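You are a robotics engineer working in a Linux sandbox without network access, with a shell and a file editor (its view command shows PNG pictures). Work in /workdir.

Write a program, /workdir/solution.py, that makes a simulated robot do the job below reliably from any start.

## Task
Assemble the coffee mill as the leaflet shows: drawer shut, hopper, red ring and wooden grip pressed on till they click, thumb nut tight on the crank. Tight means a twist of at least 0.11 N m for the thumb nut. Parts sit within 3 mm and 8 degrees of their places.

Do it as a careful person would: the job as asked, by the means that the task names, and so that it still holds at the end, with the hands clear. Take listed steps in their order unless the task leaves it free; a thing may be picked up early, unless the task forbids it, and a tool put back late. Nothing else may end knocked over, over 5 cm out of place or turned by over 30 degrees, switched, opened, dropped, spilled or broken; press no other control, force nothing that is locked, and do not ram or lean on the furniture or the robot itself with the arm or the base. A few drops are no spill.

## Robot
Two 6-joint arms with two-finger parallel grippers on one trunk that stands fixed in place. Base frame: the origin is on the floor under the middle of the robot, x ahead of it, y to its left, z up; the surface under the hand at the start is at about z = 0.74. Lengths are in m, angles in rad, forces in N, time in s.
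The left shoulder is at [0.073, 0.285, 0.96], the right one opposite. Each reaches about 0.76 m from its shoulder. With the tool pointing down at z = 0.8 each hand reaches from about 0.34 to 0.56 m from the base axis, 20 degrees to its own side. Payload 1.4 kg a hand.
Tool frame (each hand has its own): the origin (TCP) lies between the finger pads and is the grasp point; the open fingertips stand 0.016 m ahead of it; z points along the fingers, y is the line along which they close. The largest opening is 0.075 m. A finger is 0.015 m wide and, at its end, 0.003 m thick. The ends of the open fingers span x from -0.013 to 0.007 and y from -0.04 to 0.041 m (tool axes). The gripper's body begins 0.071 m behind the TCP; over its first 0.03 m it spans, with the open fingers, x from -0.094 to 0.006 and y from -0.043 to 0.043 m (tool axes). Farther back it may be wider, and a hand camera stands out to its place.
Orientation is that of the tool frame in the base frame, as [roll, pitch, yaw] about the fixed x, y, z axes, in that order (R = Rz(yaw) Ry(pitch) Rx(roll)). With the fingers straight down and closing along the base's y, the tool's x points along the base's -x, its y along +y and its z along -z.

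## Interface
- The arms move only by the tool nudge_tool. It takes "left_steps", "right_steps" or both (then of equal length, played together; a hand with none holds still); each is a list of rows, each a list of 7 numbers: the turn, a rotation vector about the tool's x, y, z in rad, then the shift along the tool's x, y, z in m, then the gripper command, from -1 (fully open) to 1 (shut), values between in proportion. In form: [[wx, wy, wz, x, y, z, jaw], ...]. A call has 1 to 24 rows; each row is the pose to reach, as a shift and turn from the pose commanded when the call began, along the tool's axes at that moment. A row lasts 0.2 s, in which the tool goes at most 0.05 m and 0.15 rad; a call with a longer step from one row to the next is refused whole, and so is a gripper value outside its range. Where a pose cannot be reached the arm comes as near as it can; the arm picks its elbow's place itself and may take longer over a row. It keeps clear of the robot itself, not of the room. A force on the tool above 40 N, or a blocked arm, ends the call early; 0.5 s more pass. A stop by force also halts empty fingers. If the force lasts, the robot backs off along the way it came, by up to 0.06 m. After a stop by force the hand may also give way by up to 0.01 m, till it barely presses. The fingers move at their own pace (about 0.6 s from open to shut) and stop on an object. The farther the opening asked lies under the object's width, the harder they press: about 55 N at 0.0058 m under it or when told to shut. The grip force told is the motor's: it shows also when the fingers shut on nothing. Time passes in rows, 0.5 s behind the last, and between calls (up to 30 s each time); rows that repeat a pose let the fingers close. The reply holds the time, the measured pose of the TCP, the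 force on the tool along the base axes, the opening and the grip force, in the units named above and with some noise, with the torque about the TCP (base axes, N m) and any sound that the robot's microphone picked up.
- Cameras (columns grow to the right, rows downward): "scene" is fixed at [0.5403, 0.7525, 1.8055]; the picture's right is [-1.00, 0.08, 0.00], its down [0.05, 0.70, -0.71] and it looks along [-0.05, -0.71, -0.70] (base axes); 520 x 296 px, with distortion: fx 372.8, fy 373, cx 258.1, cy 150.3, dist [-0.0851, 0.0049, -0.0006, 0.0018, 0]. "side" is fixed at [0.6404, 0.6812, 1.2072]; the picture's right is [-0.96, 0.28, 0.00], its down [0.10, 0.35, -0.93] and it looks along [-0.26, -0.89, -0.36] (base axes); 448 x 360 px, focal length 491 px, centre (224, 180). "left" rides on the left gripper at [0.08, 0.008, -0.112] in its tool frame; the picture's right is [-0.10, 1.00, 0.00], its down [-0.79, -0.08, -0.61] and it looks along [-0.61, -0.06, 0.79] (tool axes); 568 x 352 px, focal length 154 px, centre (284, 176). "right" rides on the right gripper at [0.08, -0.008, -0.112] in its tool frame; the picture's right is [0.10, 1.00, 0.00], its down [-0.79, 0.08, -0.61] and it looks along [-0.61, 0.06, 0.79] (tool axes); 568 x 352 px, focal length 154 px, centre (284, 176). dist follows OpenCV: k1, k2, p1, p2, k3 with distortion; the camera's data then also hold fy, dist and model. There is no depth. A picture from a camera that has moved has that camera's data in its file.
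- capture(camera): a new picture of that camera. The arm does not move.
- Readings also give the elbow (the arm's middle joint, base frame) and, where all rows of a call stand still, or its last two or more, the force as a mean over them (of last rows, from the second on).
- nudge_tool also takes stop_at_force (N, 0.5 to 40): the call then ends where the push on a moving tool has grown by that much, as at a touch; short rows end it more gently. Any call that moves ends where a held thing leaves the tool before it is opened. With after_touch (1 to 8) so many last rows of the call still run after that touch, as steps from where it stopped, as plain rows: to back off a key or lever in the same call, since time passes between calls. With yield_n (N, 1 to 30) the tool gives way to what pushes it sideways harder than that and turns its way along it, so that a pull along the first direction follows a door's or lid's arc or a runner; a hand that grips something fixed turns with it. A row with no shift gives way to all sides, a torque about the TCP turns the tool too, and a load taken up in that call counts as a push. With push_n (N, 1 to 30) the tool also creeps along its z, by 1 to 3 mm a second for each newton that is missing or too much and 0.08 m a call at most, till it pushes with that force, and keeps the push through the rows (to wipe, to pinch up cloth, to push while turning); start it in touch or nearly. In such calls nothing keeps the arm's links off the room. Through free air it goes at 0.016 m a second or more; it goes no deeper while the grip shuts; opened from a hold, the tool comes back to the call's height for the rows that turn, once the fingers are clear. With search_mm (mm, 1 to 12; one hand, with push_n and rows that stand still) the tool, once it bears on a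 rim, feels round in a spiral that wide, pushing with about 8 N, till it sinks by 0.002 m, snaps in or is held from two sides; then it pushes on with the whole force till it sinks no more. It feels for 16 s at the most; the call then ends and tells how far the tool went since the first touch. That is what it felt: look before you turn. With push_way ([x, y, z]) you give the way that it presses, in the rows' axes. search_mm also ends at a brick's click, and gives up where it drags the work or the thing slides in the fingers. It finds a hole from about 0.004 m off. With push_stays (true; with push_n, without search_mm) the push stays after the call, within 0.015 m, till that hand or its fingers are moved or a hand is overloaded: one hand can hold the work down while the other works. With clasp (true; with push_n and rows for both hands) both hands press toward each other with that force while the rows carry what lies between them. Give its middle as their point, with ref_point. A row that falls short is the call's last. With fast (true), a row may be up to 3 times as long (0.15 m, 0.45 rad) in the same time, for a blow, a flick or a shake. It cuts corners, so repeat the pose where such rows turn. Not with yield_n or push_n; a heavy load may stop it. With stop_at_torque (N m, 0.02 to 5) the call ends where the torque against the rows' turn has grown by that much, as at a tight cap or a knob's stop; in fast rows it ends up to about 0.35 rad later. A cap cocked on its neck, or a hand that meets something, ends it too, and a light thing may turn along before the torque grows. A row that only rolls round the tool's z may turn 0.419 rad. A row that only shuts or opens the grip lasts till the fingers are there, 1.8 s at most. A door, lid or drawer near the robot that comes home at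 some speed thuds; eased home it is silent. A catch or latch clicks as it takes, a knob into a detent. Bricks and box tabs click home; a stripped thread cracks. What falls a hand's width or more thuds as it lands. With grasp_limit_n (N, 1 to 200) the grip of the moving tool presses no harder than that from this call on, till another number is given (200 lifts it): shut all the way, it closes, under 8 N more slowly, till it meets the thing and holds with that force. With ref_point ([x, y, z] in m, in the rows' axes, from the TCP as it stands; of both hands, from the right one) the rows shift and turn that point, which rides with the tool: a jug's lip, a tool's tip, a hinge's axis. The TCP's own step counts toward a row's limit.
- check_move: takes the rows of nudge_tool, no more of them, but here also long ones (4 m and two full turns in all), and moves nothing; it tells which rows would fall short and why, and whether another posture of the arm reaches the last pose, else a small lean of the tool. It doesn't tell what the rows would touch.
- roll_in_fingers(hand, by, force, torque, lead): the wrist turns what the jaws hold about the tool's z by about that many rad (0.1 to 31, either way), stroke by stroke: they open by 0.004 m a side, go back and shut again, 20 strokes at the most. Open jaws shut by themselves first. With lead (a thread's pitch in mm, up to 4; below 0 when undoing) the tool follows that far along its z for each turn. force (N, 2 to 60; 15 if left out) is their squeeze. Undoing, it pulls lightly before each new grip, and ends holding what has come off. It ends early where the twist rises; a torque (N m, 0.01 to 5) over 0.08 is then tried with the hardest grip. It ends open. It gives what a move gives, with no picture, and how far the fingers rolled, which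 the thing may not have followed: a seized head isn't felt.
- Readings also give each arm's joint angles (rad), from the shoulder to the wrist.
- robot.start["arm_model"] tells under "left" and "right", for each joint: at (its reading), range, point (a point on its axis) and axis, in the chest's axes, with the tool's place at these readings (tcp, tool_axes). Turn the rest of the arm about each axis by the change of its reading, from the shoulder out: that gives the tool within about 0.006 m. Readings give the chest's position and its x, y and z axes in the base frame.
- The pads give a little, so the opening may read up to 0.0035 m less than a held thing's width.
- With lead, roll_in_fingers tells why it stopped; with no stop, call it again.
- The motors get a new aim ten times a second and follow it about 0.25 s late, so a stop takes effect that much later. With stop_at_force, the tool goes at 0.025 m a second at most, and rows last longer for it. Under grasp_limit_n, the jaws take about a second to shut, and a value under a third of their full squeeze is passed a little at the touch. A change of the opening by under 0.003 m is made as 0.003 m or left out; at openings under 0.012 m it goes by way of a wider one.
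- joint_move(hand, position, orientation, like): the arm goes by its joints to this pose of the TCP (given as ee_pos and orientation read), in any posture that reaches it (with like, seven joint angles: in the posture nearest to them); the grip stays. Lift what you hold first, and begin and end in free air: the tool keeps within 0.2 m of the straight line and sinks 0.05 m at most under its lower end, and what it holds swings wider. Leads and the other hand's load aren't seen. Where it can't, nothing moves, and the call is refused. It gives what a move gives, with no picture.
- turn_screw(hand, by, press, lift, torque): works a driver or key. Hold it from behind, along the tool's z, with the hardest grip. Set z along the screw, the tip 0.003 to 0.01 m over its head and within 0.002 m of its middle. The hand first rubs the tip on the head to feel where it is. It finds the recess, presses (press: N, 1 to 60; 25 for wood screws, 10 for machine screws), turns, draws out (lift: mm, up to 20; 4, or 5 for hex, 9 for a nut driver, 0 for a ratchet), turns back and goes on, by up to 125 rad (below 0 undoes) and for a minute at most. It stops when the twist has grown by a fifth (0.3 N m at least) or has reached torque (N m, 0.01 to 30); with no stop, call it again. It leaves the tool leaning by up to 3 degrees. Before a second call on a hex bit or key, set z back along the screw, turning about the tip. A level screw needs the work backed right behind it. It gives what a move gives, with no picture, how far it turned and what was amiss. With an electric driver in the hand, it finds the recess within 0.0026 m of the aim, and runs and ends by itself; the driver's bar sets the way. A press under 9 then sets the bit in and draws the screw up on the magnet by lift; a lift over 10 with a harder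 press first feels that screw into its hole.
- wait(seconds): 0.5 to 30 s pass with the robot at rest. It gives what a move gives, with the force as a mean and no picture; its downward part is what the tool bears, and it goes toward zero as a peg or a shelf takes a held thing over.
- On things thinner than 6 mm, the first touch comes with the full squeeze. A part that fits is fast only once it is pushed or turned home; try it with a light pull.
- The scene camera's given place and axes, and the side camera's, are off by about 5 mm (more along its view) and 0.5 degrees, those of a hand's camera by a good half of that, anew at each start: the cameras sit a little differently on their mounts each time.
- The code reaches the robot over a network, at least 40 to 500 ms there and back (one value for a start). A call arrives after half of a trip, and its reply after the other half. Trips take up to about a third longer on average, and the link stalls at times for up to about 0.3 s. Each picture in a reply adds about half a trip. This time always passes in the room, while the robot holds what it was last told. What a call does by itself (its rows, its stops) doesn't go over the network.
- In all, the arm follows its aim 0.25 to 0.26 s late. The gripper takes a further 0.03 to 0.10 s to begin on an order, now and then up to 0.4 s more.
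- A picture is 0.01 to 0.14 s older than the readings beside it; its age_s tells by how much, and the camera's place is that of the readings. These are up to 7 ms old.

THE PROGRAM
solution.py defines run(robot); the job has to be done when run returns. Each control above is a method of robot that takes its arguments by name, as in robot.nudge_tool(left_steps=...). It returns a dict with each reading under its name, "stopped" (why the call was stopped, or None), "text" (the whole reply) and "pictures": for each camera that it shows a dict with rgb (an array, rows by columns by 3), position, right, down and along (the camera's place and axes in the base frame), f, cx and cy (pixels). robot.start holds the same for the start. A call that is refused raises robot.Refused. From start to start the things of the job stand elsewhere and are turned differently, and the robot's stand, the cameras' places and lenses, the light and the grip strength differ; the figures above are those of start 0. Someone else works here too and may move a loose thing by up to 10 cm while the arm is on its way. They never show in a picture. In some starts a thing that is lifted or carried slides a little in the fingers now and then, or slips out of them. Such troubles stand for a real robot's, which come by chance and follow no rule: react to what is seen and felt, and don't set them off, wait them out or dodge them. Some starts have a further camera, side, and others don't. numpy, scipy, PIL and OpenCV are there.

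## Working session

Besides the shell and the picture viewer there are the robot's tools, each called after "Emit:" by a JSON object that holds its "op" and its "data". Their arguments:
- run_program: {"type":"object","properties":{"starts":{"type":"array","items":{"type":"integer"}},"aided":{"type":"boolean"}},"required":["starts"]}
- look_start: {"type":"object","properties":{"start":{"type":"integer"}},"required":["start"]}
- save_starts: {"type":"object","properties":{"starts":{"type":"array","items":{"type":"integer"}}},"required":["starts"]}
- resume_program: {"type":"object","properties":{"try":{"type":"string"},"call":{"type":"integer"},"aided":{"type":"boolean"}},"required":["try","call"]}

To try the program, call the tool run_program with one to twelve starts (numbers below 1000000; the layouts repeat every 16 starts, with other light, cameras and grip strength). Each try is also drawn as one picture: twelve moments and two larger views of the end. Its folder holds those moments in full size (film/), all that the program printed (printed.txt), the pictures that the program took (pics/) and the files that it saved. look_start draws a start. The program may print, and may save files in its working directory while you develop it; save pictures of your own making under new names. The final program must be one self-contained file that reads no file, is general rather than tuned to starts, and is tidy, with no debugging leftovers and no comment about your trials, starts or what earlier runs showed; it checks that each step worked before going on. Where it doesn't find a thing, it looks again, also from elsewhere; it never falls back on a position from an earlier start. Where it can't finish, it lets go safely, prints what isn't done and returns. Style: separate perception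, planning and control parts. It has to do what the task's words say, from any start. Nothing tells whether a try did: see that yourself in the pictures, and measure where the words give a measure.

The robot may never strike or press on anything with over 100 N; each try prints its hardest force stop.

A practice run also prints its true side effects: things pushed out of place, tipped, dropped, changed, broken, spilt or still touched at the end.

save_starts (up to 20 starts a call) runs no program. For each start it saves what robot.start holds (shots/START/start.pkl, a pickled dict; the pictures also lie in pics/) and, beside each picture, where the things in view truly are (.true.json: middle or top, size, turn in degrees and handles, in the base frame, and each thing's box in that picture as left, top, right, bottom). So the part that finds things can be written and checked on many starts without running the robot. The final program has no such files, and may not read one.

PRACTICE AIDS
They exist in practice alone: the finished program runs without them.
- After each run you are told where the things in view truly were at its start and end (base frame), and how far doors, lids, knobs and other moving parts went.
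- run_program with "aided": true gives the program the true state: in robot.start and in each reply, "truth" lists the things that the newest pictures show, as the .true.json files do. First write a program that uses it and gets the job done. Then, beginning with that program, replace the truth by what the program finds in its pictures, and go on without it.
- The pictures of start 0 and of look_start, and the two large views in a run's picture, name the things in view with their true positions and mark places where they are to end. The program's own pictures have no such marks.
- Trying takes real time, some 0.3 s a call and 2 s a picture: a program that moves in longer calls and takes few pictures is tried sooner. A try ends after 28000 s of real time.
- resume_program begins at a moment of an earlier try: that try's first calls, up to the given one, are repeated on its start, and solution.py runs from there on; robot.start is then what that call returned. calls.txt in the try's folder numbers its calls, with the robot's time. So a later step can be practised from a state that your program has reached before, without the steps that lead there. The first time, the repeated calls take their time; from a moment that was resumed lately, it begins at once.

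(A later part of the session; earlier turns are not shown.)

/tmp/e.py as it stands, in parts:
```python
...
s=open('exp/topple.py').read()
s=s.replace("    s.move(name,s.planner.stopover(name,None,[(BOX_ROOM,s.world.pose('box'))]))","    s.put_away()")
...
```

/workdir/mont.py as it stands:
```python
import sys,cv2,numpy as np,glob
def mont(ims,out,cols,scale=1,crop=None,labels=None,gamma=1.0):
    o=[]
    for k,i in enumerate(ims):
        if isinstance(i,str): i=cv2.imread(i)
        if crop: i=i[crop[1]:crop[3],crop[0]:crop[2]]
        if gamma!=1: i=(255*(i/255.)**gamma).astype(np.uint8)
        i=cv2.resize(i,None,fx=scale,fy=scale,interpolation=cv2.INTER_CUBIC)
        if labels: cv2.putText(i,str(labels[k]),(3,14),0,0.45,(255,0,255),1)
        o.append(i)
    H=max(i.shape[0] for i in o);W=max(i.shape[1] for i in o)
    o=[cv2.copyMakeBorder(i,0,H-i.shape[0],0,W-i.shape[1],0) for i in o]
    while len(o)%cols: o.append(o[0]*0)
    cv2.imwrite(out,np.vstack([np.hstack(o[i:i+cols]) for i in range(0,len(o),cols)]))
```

View /workdir/v/m.png

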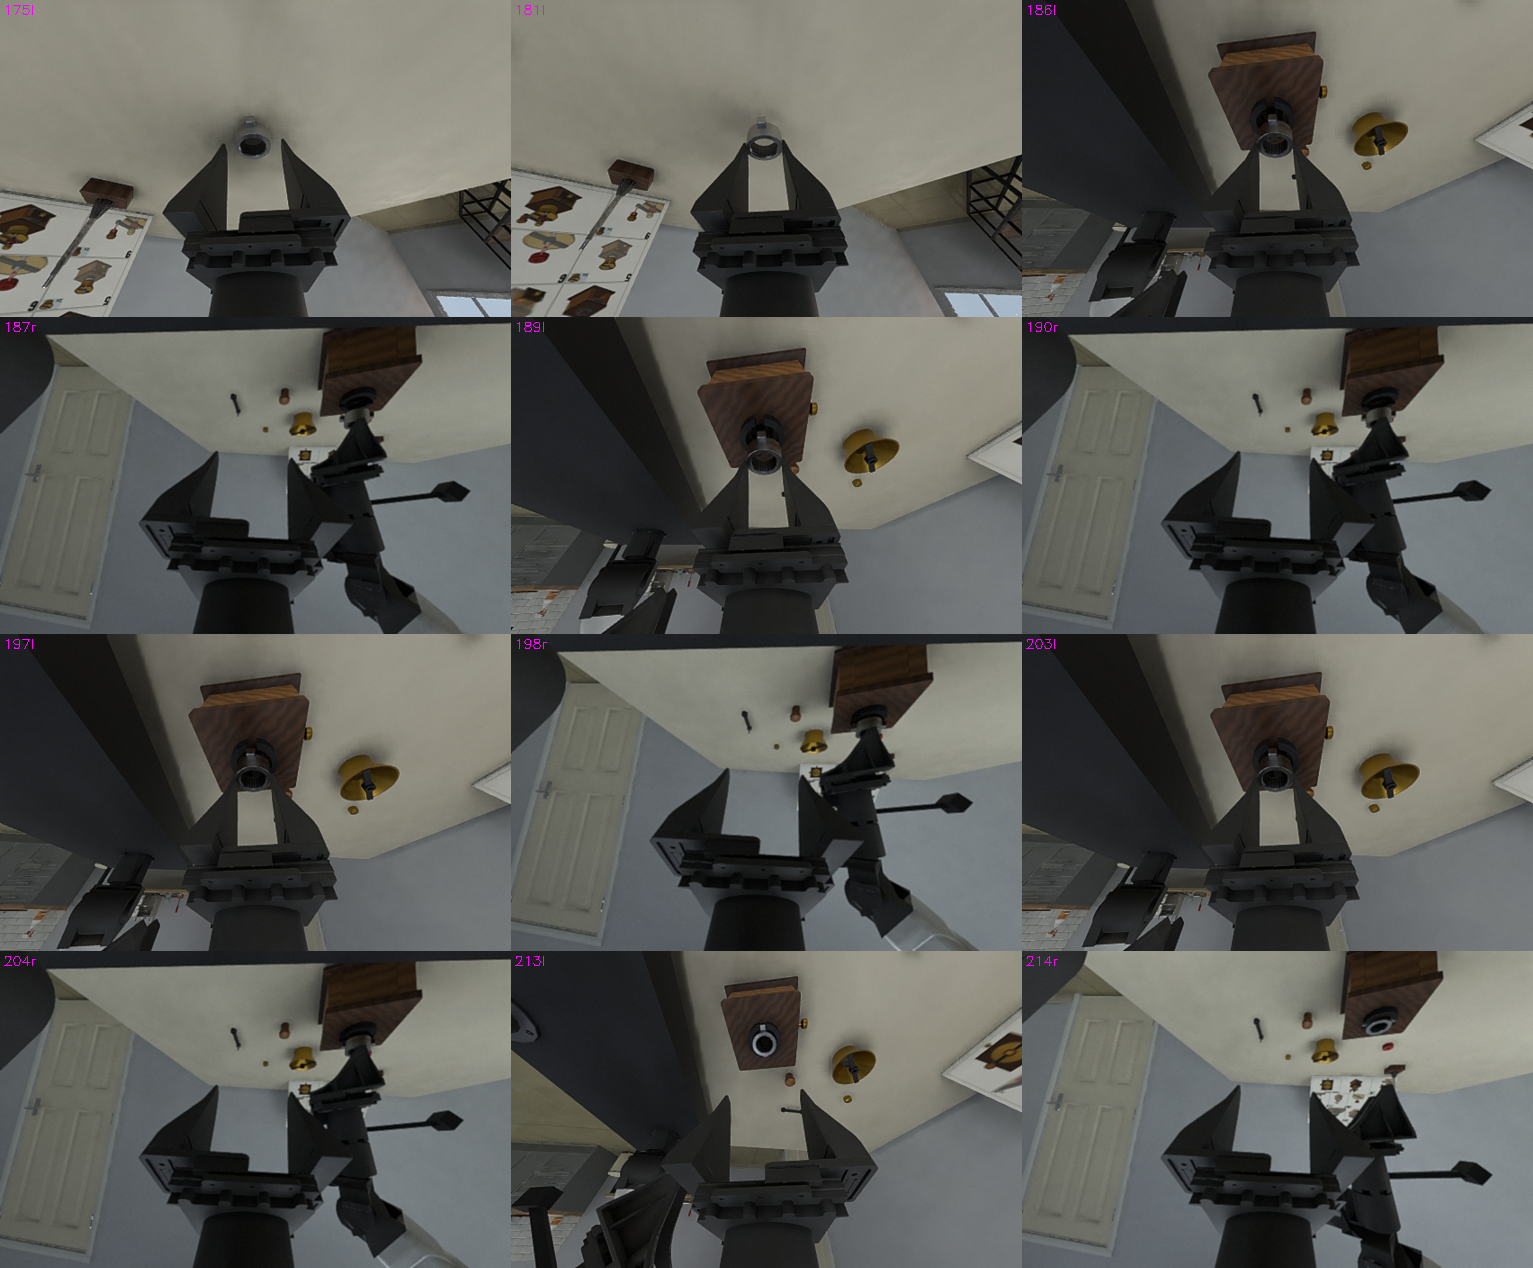

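View /workdir/v/m2.png

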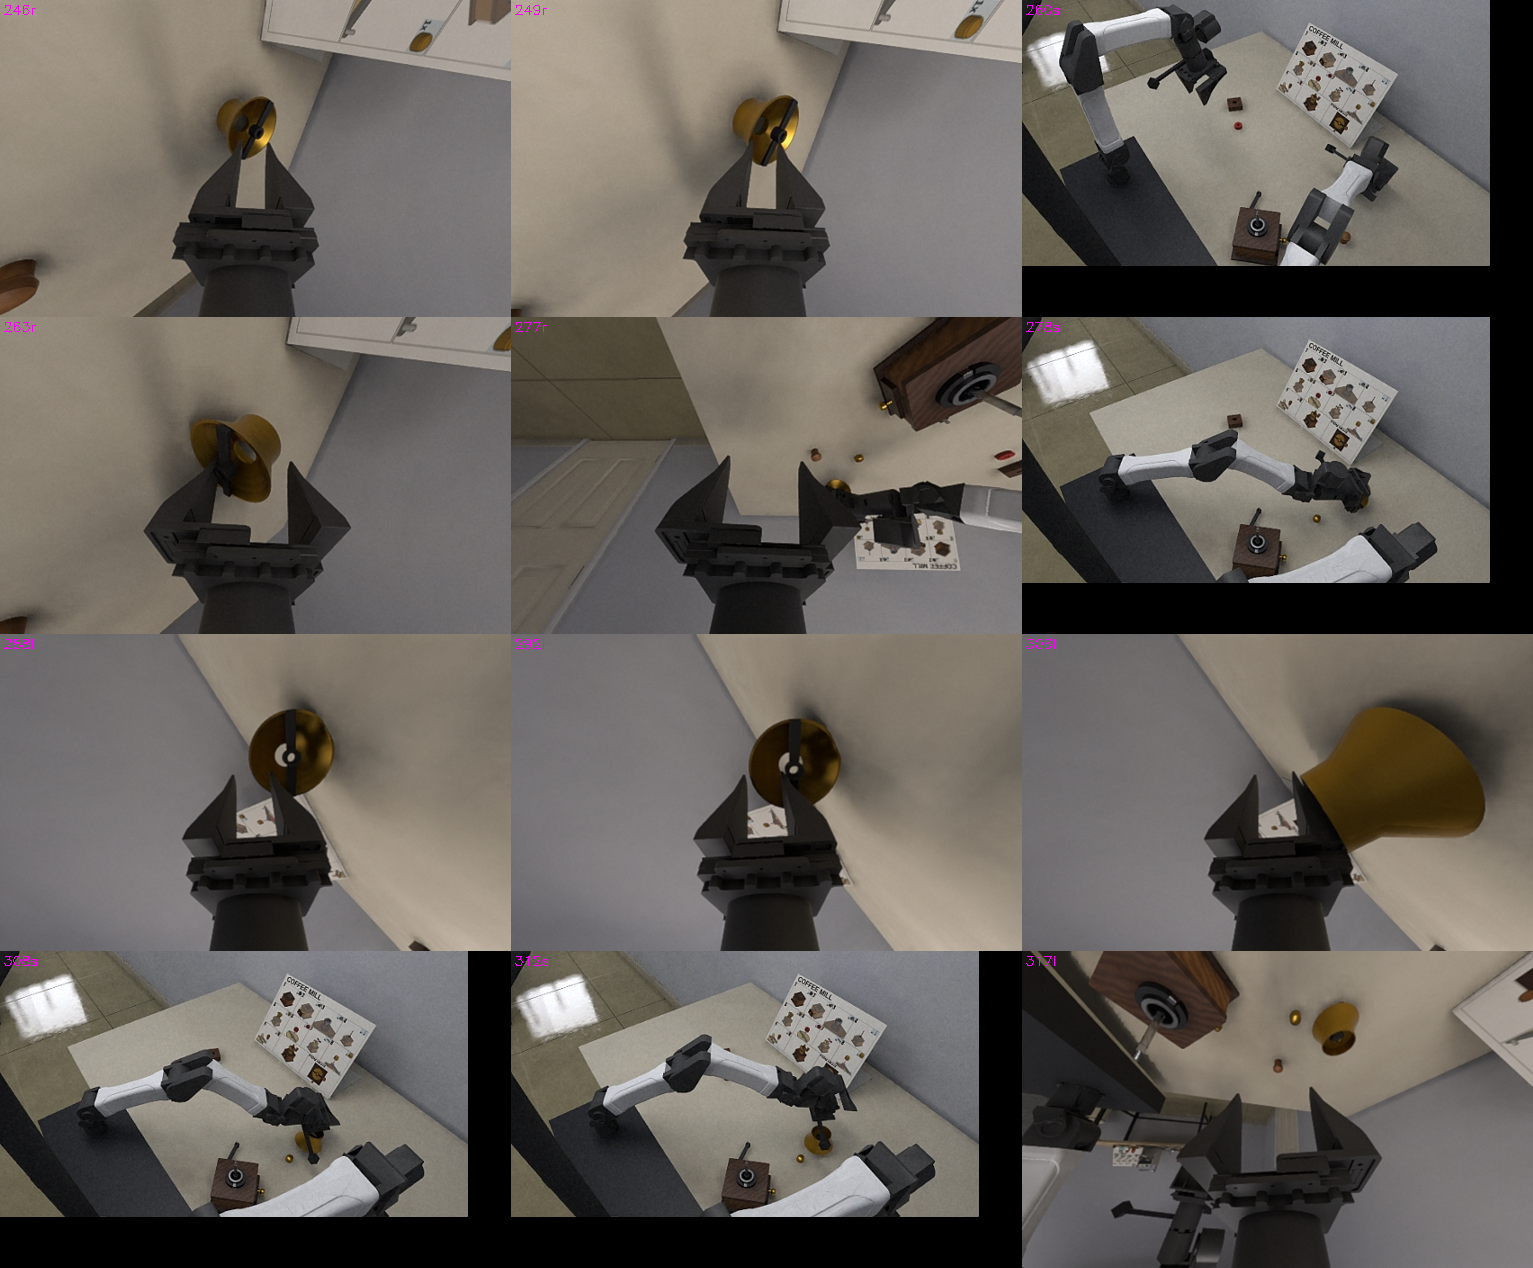

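```bash
cd /workdir && cat src/b_shapes.py; grep -n "class World" -A175 src/c_tracking.py
```

```text
# ======================================================================================
# Geometry: the things and the hands (origin in the middle of the foot, z up)
# ======================================================================================

CRANK_LENGTH = 70.1
SHAPES = {
    "box": Shape(
        block(63.7, 63.7, (0.5, 9.8), WALNUT, 2.3),
        block((-54, -33.2), 54, (9.8, 72), CHERRY, 0.5),
        block((33.2, 54), 54, (9.8, 72), CHERRY, 0.5),
        block(33.2, 54, (50.3, 72), CHERRY),
        block(33.2, (45, 54), (9.8, 50.3), CHERRY),
        block(58, 58, (72, 84.4), LID, 2.3),
        Lathe([(19.9, 84.4), (27.4, 84.4), (27.4, 95.9), (19.9, 95.9)], IRON, slot=11)),
    "drawer": Shape(
        block((-31.7, -28.3), (-32.8, 59.2), (0, 39.6), BEECH, 0.5),
        block((28.3, 31.7), (-32.8, 59.2), (0, 39.6), BEECH, 0.5),
        block(28.3, (55.5, 59.2), (0, 39.6), BEECH, 0.5),
        block(28.3, (-32.8, -29.4), (0, 39.6), BEECH, 0.5),
        block(28.3, (-29.4, 55.5), (0, 4.5), BEECH),
        block(38.3, (-41, -32.8), (0.3, 45.4), WALNUT, 1),
        Lathe([(0, -59.8), (7.3, -59.8), (8.6, -57.5), (8.6, -52.4), (3.7, -48.9), (3.7, -41), (0, -41)],
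              BRASS, (0, 0, 24.9), rot_x(-np.pi / 2))),
    "burr": Shape(
        Lathe([(13.6, 0.5), (18.8, 0.5), (18.8, 19.9), (13.6, 19.9)], STEEL),
        Lathe([(12.5, 0.5), (13.6, 0.5), (13.6, 19.9)], IRON),
        block((-25.6, -18), 3.9, (0.5, 9.6), STEEL),
        block((18, 25.6), 3.9, (0.5, 9.6), STEEL),
        shade=[drum(12.5, (0.5, 1), IRON)]),
    "shaft": Shape(
        drum(3.9, (0, 19.2), STEEL),
        Lathe([(0, 19.2), (12.2, 19.2), (4.9, 46.1), (0, 46.1)], IRON),
        drum(3.9, (46.1, 99.8), STEEL),
        block(2.6, 2.6, (99.8, 110.5), STEEL),
        Lathe([(0, 110.5), (2.2, 110.5), (2.2, 121.5), (1.5, 123.4), (0, 123.4)], STEEL)),
    "stand": Shape(block(27.3, 27.3, (0.5, 24.1), WALNUT, 2.3)),
    "hopper": Shape(
        Lathe([(0, 0.5), (30.7, 0.5), (29.6, 20.6), (45.8, 51.5), (42.6, 52.6), (14, 24), (0, 24)], BRASS),
        block(44.5, 4.6, (51.8, 56.2), IRON),
        drum(8.8, (48, 61.1), IRON)),
    "ring": Shape(Lathe([(4.3, 0.3), (14.9, 0.3), (14.9, 13), (4.3, 13)], RED)),
    "crank": Shape(
        drum(9, (0.3, 10), IRON),
        drum(7.8, (0.3, 10), IRON, (CRANK_LENGTH, 0, 0)),
        block((0, CRANK_LENGTH), 5.6, (3.7, 8.6), IRON),
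        drum(2.9, (10, 23.5), STEEL, (CRANK_LENGTH, 0, 0))),
    "nut": Shape(Lathe([(0, 0.3), (11.8, 0.3), (11.8, 11.6), (9.9, 16.5), (5, 18.6), (0, 19)], BRASS),
                 drum(3, (0.2, 1), IRON)),
    "grip": Shape(Lathe([(0, 0.3), (10.8, 0.3), (10.8, 15.7), (14.8, 24), (13.9, 31), (6, 36.3), (0, 36)], CHERRY)),
}
WEIGHT = {"box": 8.6, "drawer": 0.6, "burr": 0.8, "shaft": 0.7, "hopper": 1.5, "ring": 0.1, "crank": 0.5, "nut": 0.4,
          "grip": 0.1}
ROUND, TWO_ENDED = ("shaft", "ring", "nut", "grip"), ("burr", "hopper")
SHAFT_IN_STAND = shift([0, 0, 5 * MM])

# How parts come to rest when they fall over (degrees): the lean, the spins that look different,
# and the lean at which the part has to be let go to tip back to the rest before.
Rest = namedtuple("Rest", "lean spins tipping")
TOPPLED = {"shaft": [(95.6, [0], 0)], "hopper": [(73.5, [0, 45, 90, 135], 6)], "grip": [(80.5, [0], 12)],
           "ring": [(90, [0], 22)], "nut": [(90, [0], 22), (180, [0], 98)],
           "burr": [(90, [55, 90, 125], 22), (180, [0], 106)],
           "crank": [(90, [90, -90], 52), (170, [180], 76)]}
RESTS = {name: [Rest(*(np.multiply(angles, DEG) for angles in rest)) for rest in [(0, [0], 0), *TOPPLED.get(name, [])]]
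         for name in SHAPES}


def nearest_rest(name, lean):
    return min(RESTS[name], key=lambda rest: abs(rest.lean - lean))


def foot_height(name, R):
    """How high the origin is when the thing touches a plane with these axes."""
    return -(R[..., 2, :] @ SHAPES[name].corners.T).min(-1) * (lean_of(R) > 0.01)


def resting(name, lean=0.0, spin=0.0):
    """The pose in which a thing rests on a plane, with its middle over the origin."""
    R = rot_y(lean) @ rot_z(spin)
    return pose(R, (R @ SHAPES[name].middle) * [-1, -1, 0] + np.multiply.outer(foot_height(name, R), UP))


def settled(name, T):
    """The pose that a thing takes when it is let go on the table at T."""
    R = rot_exp(unit(np.cross(UP, T[:3, 2])) * (nearest_rest(name, lean_of(T)).lean - lean_of(T))) @ T[:3, :3]
    return pose(R, [*T[:2, 3], TABLE_Z + foot_height(name, R)])


# The leaflet leans back from its lower edge. Its pictures: to the right and up from the middle of that edge.
LEAFLET_SLOPE = rot_x(62 * DEG)
LEAFLET = Shape(Hull([(x, y, z) for x in (-215, 215) for y, z in ((-5, 0), (140, 272), (195, 0))], TABLE))
LEAFLET_PICTURES = [[(-153, 220), (-52, 219), (49, 206), (149, 209)], [(-150, 122), (-50, 111), (51, 120), (157, 104)],
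                    [(-176, 25), (-23, 38), (124, 49)]]

# Cross-sections of a finger: z, then x of its front and back, then y of its inside and outside.
FINGER_SECTIONS = [(16, 5.5, -3, 0.4, 3.1), (0, 5.9, -13.7, -0.4, 5.3), (-20, 7.4, -31.3, 0.8, 9.6),
                   (-42, 6.7, -48.8, 1.7, 19.8), (-58, 8.3, -76, 2.3, 24.3)]


def finger_shape(side):
    rims = [[(x, side * y, z) for x in (front, back) for y in ys] for z, front, back, *ys in FINGER_SECTIONS]
    return Shape(*[Hull(a + b, FINGER) for a, b in zip(rims, rims[1:])],
                 block((-93, 7), (side * 3, side * 24), (-70, -57), ROBOT))


FINGERS = {side: finger_shape(side) for side in (-1, 1)}
PALM = Shape(block((-96, 2), 46, (-94, -66), ROBOT), drum(33, (-200, -94), ROBOT, (-44, 0, 0)),
             block((-92, -70), 20, (-115, -94), ROBOT))
HAND_CAMERA = Shape(block((-15, 85), 14, (-134, -122), ROBOT), block((80, 109), 22, (-143, -114), ROBOT))
WRIST_MOTORS = Shape(block((-35, 108), 40, (-35, 90), ROBOT))
LIMB = Shape(drum(45, (-40, 295), ROBOT))
TRUNK = Shape(block((-100, 150), 430, (810, 900), ROBOT), drum(35, (900, 1500), ROBOT),
              drum(55, (900, 1010), ROBOT, (60, 300, 0)), drum(55, (900, 1010), ROBOT, (60, -300, 0)))


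def hand_shapes(tool, opening):
    """Both fingers, the palm and the camera, for one or many tool poses."""
    half = np.multiply.outer(opening, [0, 0.5, 0])
    return [(shape, tool @ shift(side * half)) for side, shape in FINGERS.items()] + [(PALM, tool), (HAND_CAMERA, tool)]


264:class World:
265-    """What is believed about the arms and the things, and how surely."""
266-
267-    def __init__(self, start):
268-        self.frames, self.cov = [], np.zeros((0, 0))
269-        self.links, self.tools, self.cameras, self.mounts, self.opening = {}, {}, {}, {}, {}
270-        for hand in HANDS:
271-            base = self.add(Frame("base", None, pose(rot_y(-0.015), ARM_BASE[hand])), spread(7, 5, 0.6, 0.2))
272-            self.links[hand] = self.add(Linkage(hand, base), [.015, .025, .025, .05, .04, .04, .01, .015, .06, .08])
273-            self.tools[hand] = self.add(Frame(hand, self.links[hand], np.eye(4)), PLAY)
274-            self.mounts[hand] = inv(read_pose(start, hand)) @ stated_pose(start["pictures"][hand])
275-            self.cameras[hand] = self.add(Frame("camera", self.tools[hand], self.mounts[hand]), spread(3, 3, .3, .3))
276-        for name, picture in start["pictures"].items():
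277-            if name not in HANDS:
278-                self.cameras[name] = self.add(Frame("camera", None, stated_pose(picture)), spread(7, 7, 0.5, 0.5))
279-        self.things = {name: self.add(Frame(name, None, np.eye(4)), np.ones(6)) for name in SHAPES}
280-        self.known, self.fixtures = set(), []
281-        self.table = np.ones(TABLE_GRID.shape[:2], bool)
282-        self.take_readings(start)
283-
284-    def add(self, frame, sigma):
285-        frame.slot = slice(len(self.cov), len(self.cov) + frame.size)
286-        self.frames.append(frame)
287-        self.cov = np.pad(self.cov, (0, frame.size))
288-        self.cov[frame.slot, frame.slot] = np.diag(np.square(sigma))
289-        return frame
290-
291-    def pose(self, name):
292-        return self.things[name].pose
293-
294-    def tool(self, hand):
295-        return self.tools[hand].pose
296-
297-    def put(self, name, T, sigma, parent=None):
298-        """Believe anew that a thing is at T, riding on `parent`; sigma is along the parent's axes."""
299-        frame = self.things[name]
300-        frame.parent = parent
301-        frame.value = inv(frame.parent_pose()) @ T
302-        self.cov[frame.slot] = self.cov[:, frame.slot] = 0
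303-        self.known.update(self.group(name))
304-        self.loosen(name, sigma)
305-
306-    def forget(self, name):
307-        self.known.difference_update(self.group(name))
308-
309-    def loose(self):
310-        """The things that are neither held nor ride on another."""
311-        return [name for name, frame in self.things.items() if frame.parent is None]
312-
313-    def missing(self):
314-        return [name for name in self.loose() if name not in self.known]
315-
316-    def holder(self, name):
317-        return next((hand for hand in HANDS if self.things[name].parent is self.tools[hand]), None)
318-
319-    def loosen(self, name, sigma):
320-        slot = self.things[name].slot
321-        self.cov[slot, slot] += np.diag(np.square(sigma) + 1e-12)
322-
323-    def take_readings(self, reply):
324-        self.readings = reply
325-        for hand in HANDS:
326-            self.move_joints(hand, inverse(hand, read_pose(reply, hand), 0))
327-            self.opening[hand] = reply[hand + "_grip_width"]
328-
329-    def move_joints(self, hand, q):
330-        """The small error that the arm's model leaves over fades as the posture changes."""
331-        link, play = self.links[hand], self.tools[hand]
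332-        way = np.abs(q - link.q).max()
333-        kept = np.exp(-way / 0.4 - min(way / 0.06, 0.06))
334-        link.q = q
335-        play.value = twisted(np.eye(4), kept * difference(play.value, np.eye(4)))
336-        self.cov[play.slot] *= kept
337-        self.cov[:, play.slot] *= kept
338-        self.cov[play.slot, play.slot] += (1 - kept ** 2) * np.diag(PLAY ** 2)
339-
340-    def joints_for(self, hand, T):
341-        """The joint readings at which the tool truly is at T (one pose or a stack)."""
342-        link = self.links[hand]
343-        q = inverse(hand, inv(link.mounting()) @ T @ inv(self.tools[hand].value))
344-        return q - link.misreading(q - link.misreading(q))
345-
346-    def arm_shapes(self, hand, q, opening):
347-        """An arm's pieces from the fingers up, where they truly are for one or many joint readings."""
348-        link = self.links[hand]
349-        shoulder, elbow, wrist, tool = chain(hand, link.true_joints(q))
350-        pieces = hand_shapes(tool, opening) + [(WRIST_MOTORS, wrist), (LIMB, limb_pose(elbow, wrist[..., :3, 3])),
351-                                               (LIMB, limb_pose(shoulder, elbow))]
352-        return [(shape, link.mounting() @ T) for shape, T in pieces]
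353-
354-    def arm_bodies(self, hand):
355-        pieces = hand_shapes(self.tool(hand), self.opening[hand])
356-        pieces += self.arm_shapes(hand, self.links[hand].q, 0)[len(pieces):]
357-        return [Body(shape, T, None) for shape, T in pieces]
358-
359-    def robot_bodies(self, camera):
360-        """The robot as a camera sees it; only a hand's own fingers are followed."""
361-        bodies = [Body(TRUNK, np.eye(4), None)]
362-        for hand in HANDS:
363-            arm = self.arm_bodies(hand)
364-            bodies += [b._replace(frame=self.tools[hand]) for b in arm[:2]] + [arm[2]] if hand == camera else arm
365-        return bodies
366-
367-    def on_table(self, points):
368-        """Which of the stacked point sets lie wholly over the table."""
369-        cells = np.clip((points - TABLE_GRID[0, 0])[..., :2] // CELL, 0, np.array(self.table.shape) - 1).astype(int)
370-        return self.table[cells[..., 0], cells[..., 1]].all(-1)
371-
372-    def thing_bodies(self, without=()):
373-        return [Body(SHAPES[name], self.pose(name), self.things[name])
374-                for name in SHAPES if name in self.known and name not in without] + self.fixtures
375-
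376-    def group(self, name):
377-        """The thing and all that rides on it."""
378-        return [name] + [rider for other, frame in self.things.items() if frame.parent is self.things[name]
379-                         for rider in self.group(other)]
380-
381-    def motion(self, frame):
382-        """The twist of a frame for a step in each of the filter's unknowns."""
383-        S = np.zeros((6, len(self.cov)))
384-        while frame is not None:
385-            S[:, frame.slot] = frame.effect()
386-            frame = frame.parent
387-        return S
388-
389-    def save(self):
390-        return [(f.parent, f.value) for f in self.frames], self.cov.copy(), set(self.known)
391-
392-    def restore(self, saved):
393-        for frame, (parent, value) in zip(self.frames, saved[0]):
394-            frame.parent, frame.value = parent, value
395-        self.cov, self.known = saved[1].copy(), set(saved[2])
396-
397-    def sightings(self, view, names, narrowing):
398-        """The edges that one picture shows near the outlines, for each followed frame."""
399-        view.pose = self.cameras[view.camera].pose
400-        bodies = self.thing_bodies() + self.robot_bodies(view.camera)
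401-        line = outline(view, bodies, [k for k, b in enumerate(bodies) if b.frame and b.frame.name in names])
402-        unsure = (line.inside == ROBOT) | ((line.inside == LID) & (line.outside == CHERRY))
403-        line = Outline(*(a[~unsure] for a in line))
404-        slopes, camera = view.slopes(line), self.motion(self.cameras[view.camera])
405-        groups, reach = [], np.full(len(slopes), 2.0)
406-        for frame in dict.fromkeys(bodies[k].frame for k in line.owners):
407-            own = np.isin(line.owners, [k for k, b in enumerate(bodies) if b.frame is frame])
408-            if own.sum() >= 5:
409-                S = self.motion(frame) - camera
410-                doubt = np.sqrt(((slopes[own] @ (S @ self.cov @ S.T)) * slopes[own]).sum(1))
411-                reach[own] = np.maximum(np.minimum(2.5 * doubt, 16) * narrowing, 2)
412-                groups.append((frame.name, own, S))
413-        if not groups:
414-            return []
415-        offset, clarity = find_edges(view, line, reach)
416-        return [Sighting(name, S, np.c_[slopes[own], line.normals[own], np.ones(own.sum())],
417-                         offset[own], clarity[own], reach[own], (line.inside[own] != STEEL) + 0.25)
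418-                for name, own, S in groups]
419-
420-    def fit(self, views, names):
421-        """Corrects the belief by the outlines of `names`; tells for each how much of it was seen in place."""
422-        prior, total = np.linalg.inv(self.cov), np.zeros(len(self.cov))
423-        for round_ in range(9):
424-            seen = [s for view in views for s in self.sightings(view, names, 0.65 ** round_)]
425-            step = np.zeros(len(total))
426-            for strictness in (1, 2, 3, 3):
427-                H, b = prior.copy(), -prior @ total
428-                for sighting in seen:
429-                    own_H, own_b = sighting.equations(step, strictness)
430-                    H, b = H + own_H, b + own_b
431-                step = np.linalg.solve(H, b)
432-            for frame in self.frames:
433-                frame.correct(step[frame.slot])
434-            total += step
435-            if all(s.reach.max() <= 2 and np.abs(s.moved(step)).mean() < 0.25 for s in seen):
436-                break
437-        cov = np.linalg.inv(H)
438-        self.cov = (cov + cov.T) / 2
439-        counts = {}
```

```bash
cd /workdir && cat exp/topple.py; cat exp/drop.py; sed -n 30,106p exp/dbg.py | cut -c1-240; cat dry4.py; grep -h "PICK hopper" runs/0[234]*/out.txt | awk '$6>0.9' | cut -c1-130 | sed 's/  */ /g' | sort -k8 | uniq -f1 | head -30
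```

```text
# ---------------------------------------------------------------- practice of righting (development only)
def topple(s,name,lean,spin,h):
    P=s.planner
    if lean is None:
        costs=P.fitting_costs(name,s.world.pose('box')[None]@shift([0,0,.06]),.06,['box']); plan=P.transfer(name,s.world.pose('box')[None],costs)
        s.pick(name,plan); arm=s.held.arm
        if h: arm.slide(shift(-h*rot_z(bearing(arm.hand,arm.tool[:3,3]))[:,0])@arm.tool)
        else: arm.slide(shift([.006,.006,-.012])@arm.tool)
        arm.open_to(.06); arm.play([arm.aim]*4); s.held=None; arm.load=0.
    else:
        if spin is None: spin=spin_of(s.world.pose(name))/DEG
        for k in range(5):
            spots,extra=P.free_spots(name,resting(name,1.5),[(BOX_ROOM,s.world.pose('box'))])
            if name=='nut' and lean<90: spin=k*30
            drops=raised(spots@resting(name,lean*DEG,spin*DEG),h)
            plan=P.by_way_of(name,drops,drops,extra,{x:0 for x in HANDS})
            if np.isfinite(plan.cost): break
        else: return say('CANNOT TOPPLE',name)
        s.pick(name,plan)
        try: s.set_down(plan.goal)
        except Setback:
            if s.held: raise
    s.write_off(name); s.recover(); s.lookout.shoot('scene'); say('DROPPED',versus(name)); s.find_missing()
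def right(s,name):
    s.fetch(name,s.world.pose('box')@pose(rot_z(ALL_ROUND[::6]*DEG),[0,0,.06 if name=='shaft' else .12]),.04,['box'])
    s.carry(raised(s.world.pose('box'),.13)@pose(rot_z(yaw_of(s.world.pose(name))-yaw_of(s.world.pose('box'))))) if 0 else None
    say('RIGHTED',versus(name))
    s.put_away()
CASES=[('nut',[(82,0,0),(162,None,0)]),('burr',[(76,60,0),(158,None,0)]),('crank',[(104,180,0)]),('crank',[(72,90,.02)]),('shaft',[(None,0,0)]),]
def _run(robot):
    troubles=(Setback,robot.Refused); s=Handler(robot); a=Assembly(s); s.take_stock()
    attempt(s,'stand','box',a.stand_box,troubles)
    far=int(Spy.truth['stand']['centre'][0]*1e3)%2*.08
    for name,seq in CASES:
        for lean,spin,h in seq: attempt(s,'topple',name,lambda: topple(s,name,lean,spin,far if lean is None else h),troubles)
        if not attempt(s,'right '+name,name,lambda: right(s,name),troubles): let_go(s,troubles); s.world.known.add(name)
    let_go(s,troubles)
ATTEMPTS=5

# ---------------------------------------------------------------- practice of recoveries (development only)
PLAN={(625,231):{'shaft':'drop'},(532,43):{'shaft':'drop','grip':'tip'},(637,136):{'hopper':'tip','ring':'tip'},
      (539,9):{'burr':'rake','nut':'tip'},(530,-340):{'grip':'rake','crank':'roll'},(519,110):{'burr':'tip','shaft':'drop'}}
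TODO={}
_pick=Handler.pick
def pick(s,name,plan):
    how=TODO.pop(name,None)
    if how=='rake':
        s.rake(name); raise Setback('practice rake')
    _pick(s,name,plan)
    if how:
        arm=s.held.arm; T=arm.tool
        if how!='drop':
            opts=[twisted(T,np.r_[-back*rot_z(bearing(arm.hand,T[:3,3]))[:,0]+up*UP,ang*DEG*unit(np.cross(T[:3,1],UP))]) for ang in (65,-65,55,-55) for up in (0,.02) for back in (0,.03,.06)]
            opts=[o for o in opts if joint_room(arm.joints_for(o))>.09 and s.planner.clearance(arm.hand,arm.joints_for(o)[None],.06,load=name)[0]>.004]
            if opts: arm.slide(opts[0])
        arm.open_to(plan.grasp.opening+.02); arm.play([arm.aim]*4)
        say('DROPPED',versus(name)); s.write_off(name); s.held=None; arm.load=0.
        raise Setback('practice drop')
Handler.pick=pick
hook(Handler,'rake',before=lambda s,n: say('RAKE',versus(n),Spy.truth[n]['centre']),after=lambda s,r,n: say('  raked',Spy.truth[n]['centre'],Spy.truth[n]['tilt']))
_run2=run
def run(robot):
    b=[t for t in robot.start['truth'] if t['name']=='mill box'][0]['centre']
    for k,v in PLAN.items():
        if abs(k[0]-b[0]*1e3)+abs(k[1]-b[1]*1e3)<5: TODO.update(v)
    _run2(robot)
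        def call(**k):
            if len(Spy.log)>Spy.limit or time.time()-Spy.t0>4500: raise Abort('budget')
            r=getattr(s.robot,name)(**k); s.note(r)
            e={a:b for a,b in r.items() if a!='pictures'}
            e['pictures']={c:{**p,'rgb':cv2.imencode('.png',p['rgb'])[1]} for c,p in (r.get('pictures') or {}).items()}
            Spy.log.append(dict(call=name,args=k,reply=e,world=snapshot() if name=='capture' else None))
            if extra_text(r): say('   >>',extra_text(r)[:300])
            return r
        return call
    def dump(s):
        say('wall %.0f cpu %.0f'%(time.time()-Spy.t0,time.process_time()))
        w=Spy.world
        pickle.dump(dict(start=dict(s.start),log=Spy.log,table=np.packbits(w.table),fix=[b.pose for b in w.fixtures],marks=MARKS),open('log.pkl','wb'))
MARKS={}
def snapshot():
    w=Spy.world
    return None if w is None else dict(frames=[(None if f.parent is None else w.frames.index(f.parent),f.value) for f in w.frames],cov=w.cov.copy(),known=set(w.known),q={h:w.links[h].q for h in HANDS},opening=dict(w.opening))
def versus(name):
    world=Spy.world
    if name not in Spy.truth: return name
    t=Spy.truth[name]; T=world.pose(name); c=apply(T,SHAPES[name].middle)
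    return '%s e-t %s yaw %.0f tilt %.0f/%s foot %.0f'%(name,(c-t['centre'])*1e3,wrap(yaw_of(T)-t['yaw']*DEG,PER.get(name,360)*DEG)/DEG,lean_of(T)/DEG,t['tilt'],(t['foot_top_z'][0]-TABLE_Z)*1e3)
def describe(name,p):
    T=p.goal@p.grasp.tool
    return f"{name} {p.hand} cost {p.cost:.1f} tilt {np.degrees(np.arctan2(-T[2,0],-T[2,2])):.0f} width {p.grasp.width*1e3:.0f} from {Spy.world.pose(name)[:2,3]*1e3} goal {p.goal[:3,3]*1e3} yaw {np.degrees(yaw_of(p.goal)):.0f}"
def hook(cls,method,before=None,after=None):
    f=getattr(cls,method)
    def g(s,*a,**k):
        if before: before(s,*a)
        r=f(s,*a,**k)
        if after: after(s,r,*a)
        return r
    setattr(cls,method,g)
def tru():
    t=Spy.truth
    if 'nut' not in t or 'shaft' not in t: return ''
    return 'nutz %.0f c %.0f s-c %.0f n-s %.0f tilt %s box %s %s'%(t['nut']['foot_top_z'][0]*1e3-740,t['crank']['yaw'],wrap(t['shaft']['yaw']-t['crank']['yaw'],90),wrap(t['nut']['yaw']-t['shaft']['yaw'],360),t['crank']['tilt'],t['box']['cen
def verdict():
    t=Spy.truth
    if len(t)<9: return ''
    b=t['box']; R=rot_z(b['yaw']*DEG); o=[]
    for n in ('drawer','burr','shaft','hopper','ring','crank','nut','grip'):
        p=(np.array(t[n]['centre'])-b['centre'])@R*1e3
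        o.append('%s %.0f,%.0f,%.0f/%.0f/%s'%(n[:2],p[0],p[1],t[n]['foot_top_z'][0]*1e3-740,wrap(t[n]['yaw']-b['yaw'],PER.get(n,360)),t[n]['tilt']))
    return ' '.join(o)
def _init(s,r,*a): Spy.world=s.world; Spy.handler=s
hook(Handler,'__init__',after=_init)
def _look(s,r,*c):
    bad=' '.join('%s %.2f'%(k,v) for k,v in s.matches.items() if v<.55)
    if bad: say('  look',*c,bad)
hook(Lookout,'look',after=_look)
hook(Lookout,'try_find',after=lambda s,r,n,v,f: say('  find','%.2f col %.2f'%(r,f.score),len(v),versus(n)) if f.score and (len(Spy.log)>45 or r<.7) else None)
_sc=[]
hook(Finder,'outline_scores',after=lambda s,r,n,v,p: len(p)==1 and _sc.append('%d:%d'%(round(lean_of(p[0])/DEG),r[0])))
hook(Lookout,'reconsider',before=lambda *a: _sc.clear(),after=lambda s,r,n,v: say('  flip [%s]'%' '.join(_sc),versus(n)))
hook(Lookout,'take_stock',after=lambda s,r,v: say('STOCK missing',s.world.missing(),len(s.world.fixtures),'box yaw',versus('box')))
hook(Handler,'pick',before=lambda s,n,p: say('PICK',describe(n,p)),after=lambda s,r,n,p: say('  lifted w %.1f'%(s.held.arm.opening*1e3),versus(n)))
hook(Handler,'align',after=lambda s,r,target,*a: say('  aligned',difference(s.world.pose(s.held.name),target())[:3]*1e3,versus(s.held.name),versus('box')[:26]))
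hook(Handler,'insert',after=lambda s,r,*a: say('  inserted left %.1f'%(r*1e3),versus(s.held.name)))
hook(Handler,'let_sink',after=lambda s,r: say('  SUNK',versus(s.held.name)))
hook(Assembly,'check_seated',after=lambda s,r,n: say('SEATED',versus(n),'match %.2f'%s.handler.lookout.matches.get(n,-1),s.offset(n,'box',0)*1e3))
hook(Assembly,'shut_drawer',after=lambda s,r: say('SHUT',versus('drawer'),s.offset('drawer','box',DRAWER_HOME)*1e3))
hook(Wrench,'twist',after=lambda s,r: say('    twist %.3f Mz %.2f'%(0,r),tru(),'oz %.1f F %.0f'%((s.other.tool[2,3]-s.hub()[2])*1e3,s.world.readings[s.other.hand+'_wrist_force'][2])))
hook(Wrench,'find_crank',after=lambda s,r,*a: say('    crank %.1f'%(yaw_of(s.world.pose('crank'))/DEG),tru(),versus('crank')))
for m in ('catch_crank','run_down','tighten','let_go_of_crank','pinch','turn_crank','take_crank','look_for_crank'): hook(Wrench,m,after=lambda s,r,*a,m=m: say(' ',m,*((s.arm.hand,'w %.1f'%(s.other.opening*1e3)) if hasattr(s,'arm') else ()),
_attempt=attempt
def attempt(handler,name,*a):
    MARKS[name]=dict(snapshot(),call=len(Spy.log),arms={h:(a.aim,a.droop,a.jaw) for h,a in handler.arms.items()})
    if name==STOP_AT: raise Abort('stop at')
    return _attempt(handler,name,*a)
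STOP_AT=None
_run=run
def run(robot):
    spy=Spy(robot)
    try: _run(spy)
    except BaseException: say(traceback.format_exc())
    say('VERDICT',verdict()); spy.dump()
import sys,pickle,time
FAR=0; RI=int(sys.argv[3]); name,count=sys.argv[1],int(sys.argv[2]); sys.argv=[0,'10']
src=open('dry.py').read().replace("S.run(fake)","").replace("v/dry{n}.txt","v/dry_{name}.txt")
exec(src)
_st=S.settled
S.settled=lambda nm,T: S.pose(S.rot_z(np.arctan2(T[1,1],T[0,1])-np.pi/2),[*T[:2,3],S.TABLE_Z]) if nm=='crank' and S.lean_of(T)<1.4 else _st(nm,T)
order=['drawer','burr','shaft','hopper','ring','crank','nut','grip']
for k in range(count):
    rng=np.random.default_rng(k); n=int(rng.integers(16)); fake.__init__(n)
    h=S.Handler(fake); h.take_stock(); w=h.world; a=S.Assembly(h)
    plan,inway=h.planner.site(); w.put('box',plan.goal,np.ones(6))
    for p in order[:order.index(name)]:
        T=w.pose('box')@S.shift(S.DRAWER_HOME) if p=='drawer' else w.pose(S.SEATS[p].base)@a.seat_poses(p)[0]
        w.put(p,T,np.ones(6),w.things['box'])
    for _ in range(50):
        xy=w.pose(name)[:2,3]+rng.normal(size=2)*.04
        T=S.pose(S.rot_z(rng.uniform(0,6.28)),np.r_[xy,S.TABLE_Z])@S.resting(name,S.RESTS[name][RI].lean,rng.uniform(0,6.28) if name=='hopper' else rng.uniform(.9,2.2) if name=='burr' else rng.choice(S.RESTS[name][RI].spins))
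        if S.gaps([(S.SHAPES[name],T[None])],w.thing_bodies([name]),.01)[0]>.002: break
    if FAR: T=S.pose(S.rot_z(k),[.06+.70+.005*k,-.3+.6*(n in(0,7,15,4,11,12,10)),.74])
    w.put(name,T,np.ones(6)); log=[]
    op=h.pick
    def pick(nm,p): log.append('%s%.1f/%d'%(p.hand[0],p.cost,np.degrees(S.lean_of(p.goal)))); op(nm,p)
    P=h.planner; tools=(w.pose(name)@P.grasps[name].approach)[None]
    log.append('reach %s free %s gap %.0f'%([int(np.isfinite(P.reach_costs(name,x,tools,S.LIFT,.3)).sum()) for x in S.HANDS],[int(np.isfinite(c).sum()) for c in P.pick_costs(name).values()],1e3*S.gaps([(S.SHAPES[name],T[None])],w.thing_bodies([name]),.1)[0]))
    def wo(nm): pass
    h.write_off=wo; orake=h.planner.rake
    def rk(nm):
        r=orake(nm); T=r[1]; log.append('RAKE %s t%.0f z%.0f'%(r[0][0],np.degrees(np.arccos(-T[2,2])),(T[2,3]+.016*T[2,2]-.74)*1e3))
        h.write_off=lambda nm: w.put(nm,S.shift((r[2]-r[1])[:3,3])@w.pose(nm),np.ones(6)); return r
    h.planner.rake=rk
    h.pick=pick; t0=time.time(); seat=S.SEATS[name]
    for tr in range(5):
        try: h.fetch(name,w.pose(seat.base)@a.seat_poses(name),seat.stops[0]*1e-3+.014,w.group('box')); log.append('OK'); break
        except S.Setback as e: log.append('!'+str(e)[:8]); h.recover()
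    hand=min(S.HANDS,key=lambda x:np.linalg.norm(xy-S.ARM_BASE[x][:2]))
    print(name,k,'L%d'%n,(xy*1e3).round(),'d%.0f'%(np.linalg.norm(xy-S.ARM_BASE[hand][:2])*1e3),'axis %.0f'%np.degrees(S.wrap(np.arctan2(T[1,2],T[0,2])-S.bearing(hand,xy))),*log,'%.0fs'%(time.time()-t0),flush=True)
275 PICK hopper left cost 2.5 tilt -12 width 17 from [ 419.7 -149.1] goal [422.8 301.6 742.7] yaw -170
234 PICK hopper right cost 1.3 tilt -15 width 17 from [725.5 -33.5] goal [ 361.6 -267.2 742.7] yaw 2
309 PICK hopper right cost 4.1 tilt -22 width 17 from [ 426.8 -157. ] goal [ 237. -120. 742.5] yaw 107
288 PICK hopper right cost 2.9 tilt -28 width 17 from [ 426.5 -175.1] goal [ 417. -120. 742.5] yaw 108
304 PICK hopper right cost 3.6 tilt -28 width 17 from [ 428. -169.9] goal [452.6 -88.5 742.5] yaw -42
272 PICK hopper right cost 2.2 tilt -30 width 17 from [ 419.7 -149.1] goal [421.6 -62.8 742.7] yaw 100
187 PICK hopper right cost 1.7 tilt 0 width 17 from [ 576.4 -261.7] goal [ 270. -210. 740.] yaw 90
380 PICK hopper left cost 3.8 tilt 0 width 4 from [392.6 104.5] goal [327.2 511.6 742.7] yaw 76
357 PICK hopper left cost 8.4 tilt 0 width 4 from [395.2 96.4] goal [388.2 303.1 743.1] yaw 46
338 PICK hopper left cost 7.2 tilt 0 width 4 from [405.1 90.6] goal [420. 273.4 742.9] yaw 3
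239 PICK hopper right cost 6.5 tilt 0 width 4 from [742.9 -69.7] goal [ 510. -330. 740.] yaw 120
215 PICK hopper right cost 8.0 tilt 0 width 4 from [756.2 -64.3] goal [ 480. -330. 740.] yaw -30
231 PICK hopper right cost 7.5 tilt 0 width 4 from [758.5 -70.3] goal [ 480. -330. 740.] yaw -30
214 PICK hopper right cost 6.6 tilt 0 width 4 from [759.3 -61.1] goal [ 390. -330. 740.] yaw 150
205 PICK hopper right cost 7.6 tilt 0 width 4 from [759.4 -60.9] goal [ 450. -360. 740.] yaw 120
198 PICK hopper right cost 7.5 tilt 0 width 4 from [763.1 -63.8] goal [ 450. -360. 740.] yaw 120
333 PICK hopper left cost 7.4 tilt 1 width 4 from [405.1 90.6] goal [330. 392.9 742.4] yaw 72
177 PICK hopper right cost 2.2 tilt 12 width 17 from [ 573.3 -262. ] goal [450. -60. 740.] yaw 150
170 PICK hopper right cost 2.2 tilt 12 width 17 from [ 573.8 -263.3] goal [450. -60. 740.] yaw 150
317 PICK hopper left cost 1.9 tilt 12 width 17 from [399.6 239.6] goal [270. 210. 740.] yaw -60
268 PICK hopper right cost 1.0 tilt 18 width 17 from [ 392.8 -318.6] goal [302.9 1.7 824.6] yaw -16
193 PICK hopper right cost 1.0 tilt 18 width 17 from [ 538.2 -371.9] goal [301.9 -1.2 824.5] yaw 164
192 PICK hopper right cost 1.0 tilt 18 width 17 from [ 541.4 -380.1] goal [300.6 -0.5 824.5] yaw 164
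472 PICK hopper right cost 1.8 tilt 24 width 17 from [ 331.8 -379.3] goal [510. 0. 740.] yaw 180
242 PICK hopper right cost 1.7 tilt 24 width 17 from [ 335.2 -378.7] goal [510. 30. 740.] yaw -150
234 PICK hopper left cost 1.0 tilt 24 width 17 from [508.7 210.4] goal [305.5 -52.8 824.3] yaw 61
232 PICK hopper left cost 1.0 tilt 24 width 17 from [509.7 210.6] goal [302.8 -52.2 824.3] yaw 61
236 PICK hopper left cost 1.1 tilt 24 width 17 from [509.9 210.3] goal [302.5 -53. 824.4] yaw 60
225 PICK hopper left cost 1.0 tilt 24 width 17 from [509.9 211.1] goal [301. -51. 824.3] yaw 60
229 PICK hopper left cost 1.1 tilt 24 width 17 from [510.1 210.9] goal [300.6 -53.8 824.3] yaw 60
```

```bash
cd /workdir && python - <<'EOF'
from mont import mont
import glob
fs=['runs/051_start99/pics/%s.png'%n for n in ('246_right','249_right','263_right','288_left','292_left')]
mont(fs,'v/m.png',3,3,crop=(200,70,370,240),gamma=0.7)
EOF
sed -n '238,262p' runs/051_start99/calls.txt | awk '{printf "%s:%s%s ", $1,$2,substr($4,1,1)}'; ls runs/051_start99/film; grep -h -A8 "PICK hopper right.*width 4 from \[7" runs/0[234]*/out.txt | grep -v "find\|look" | grep "lifted\|PRINT" | cut -c1-120 | sed 's/  */ /g'
```

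```text
238:533.0c 239:533.7c 240:533.9c 241:534.1c 242:538.6n 243:540.5n 244:543.9n 245:545.2n 246:552.5n 247:553.8n 248:557.4n 249:560.9n 250:561.0c 251:565.0n 252:566.8n 253:567.0c 254:570.8n 255:574.4n 256:578.1n 257:581.7n 258:585.1n 259:587.2n 260:588.5n 261:590.4n 262:593.8n 00_0s.png
01_99s.png
02_212s.png
03_526s.png
04_661s.png
05_750s.png
06_841s.png
07_949s.png
08_972s.png
09_1039s.png
10_1076s.png
11_1148s.png
218 PRINT Setback with the hopper: not where it was: hopper
239 lifted w 17.2 hopper e-t [-1.2 0.9 2.3] yaw -13 tilt 1/2 foot 38
260 lifted w 16.4 hopper e-t [-3.1 0.4 1.3] yaw -1 tilt 0/0 foot 37
217 PRINT Setback in trying to fit the hopper: the fingers didn't get the hopper
248 lifted w 16.4 hopper e-t [-2.5 -0.1 3.1] yaw -0 tilt 74/74 foot 7
216 lifted w 4.9 hopper e-t [ 4.1 -1.6 2.5] yaw 0 tilt 0/0 foot 36
239 lifted w 16.5 hopper e-t [ 1.2 -2.6 0.4] yaw -1 tilt 0/1 foot 37
246 lifted w 4.2 hopper e-t [ 0.2 -8.7 3.1] yaw -0 tilt 1/1 foot 35
267 lifted w 16.5 hopper e-t [-2.8 -7. 1. ] yaw 0 tilt 0/0 foot 37
227 PRINT Setback in trying to fit the hopper: the fingers didn't get the hopper
255 lifted w 5.2 hopper e-t [-4.5 -1.5 2.3] yaw 0 tilt 1/2 foot 31
278 lifted w 16.5 hopper e-t [-6.7 -1.5 0.4] yaw -0 tilt 0/0 foot 36
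```

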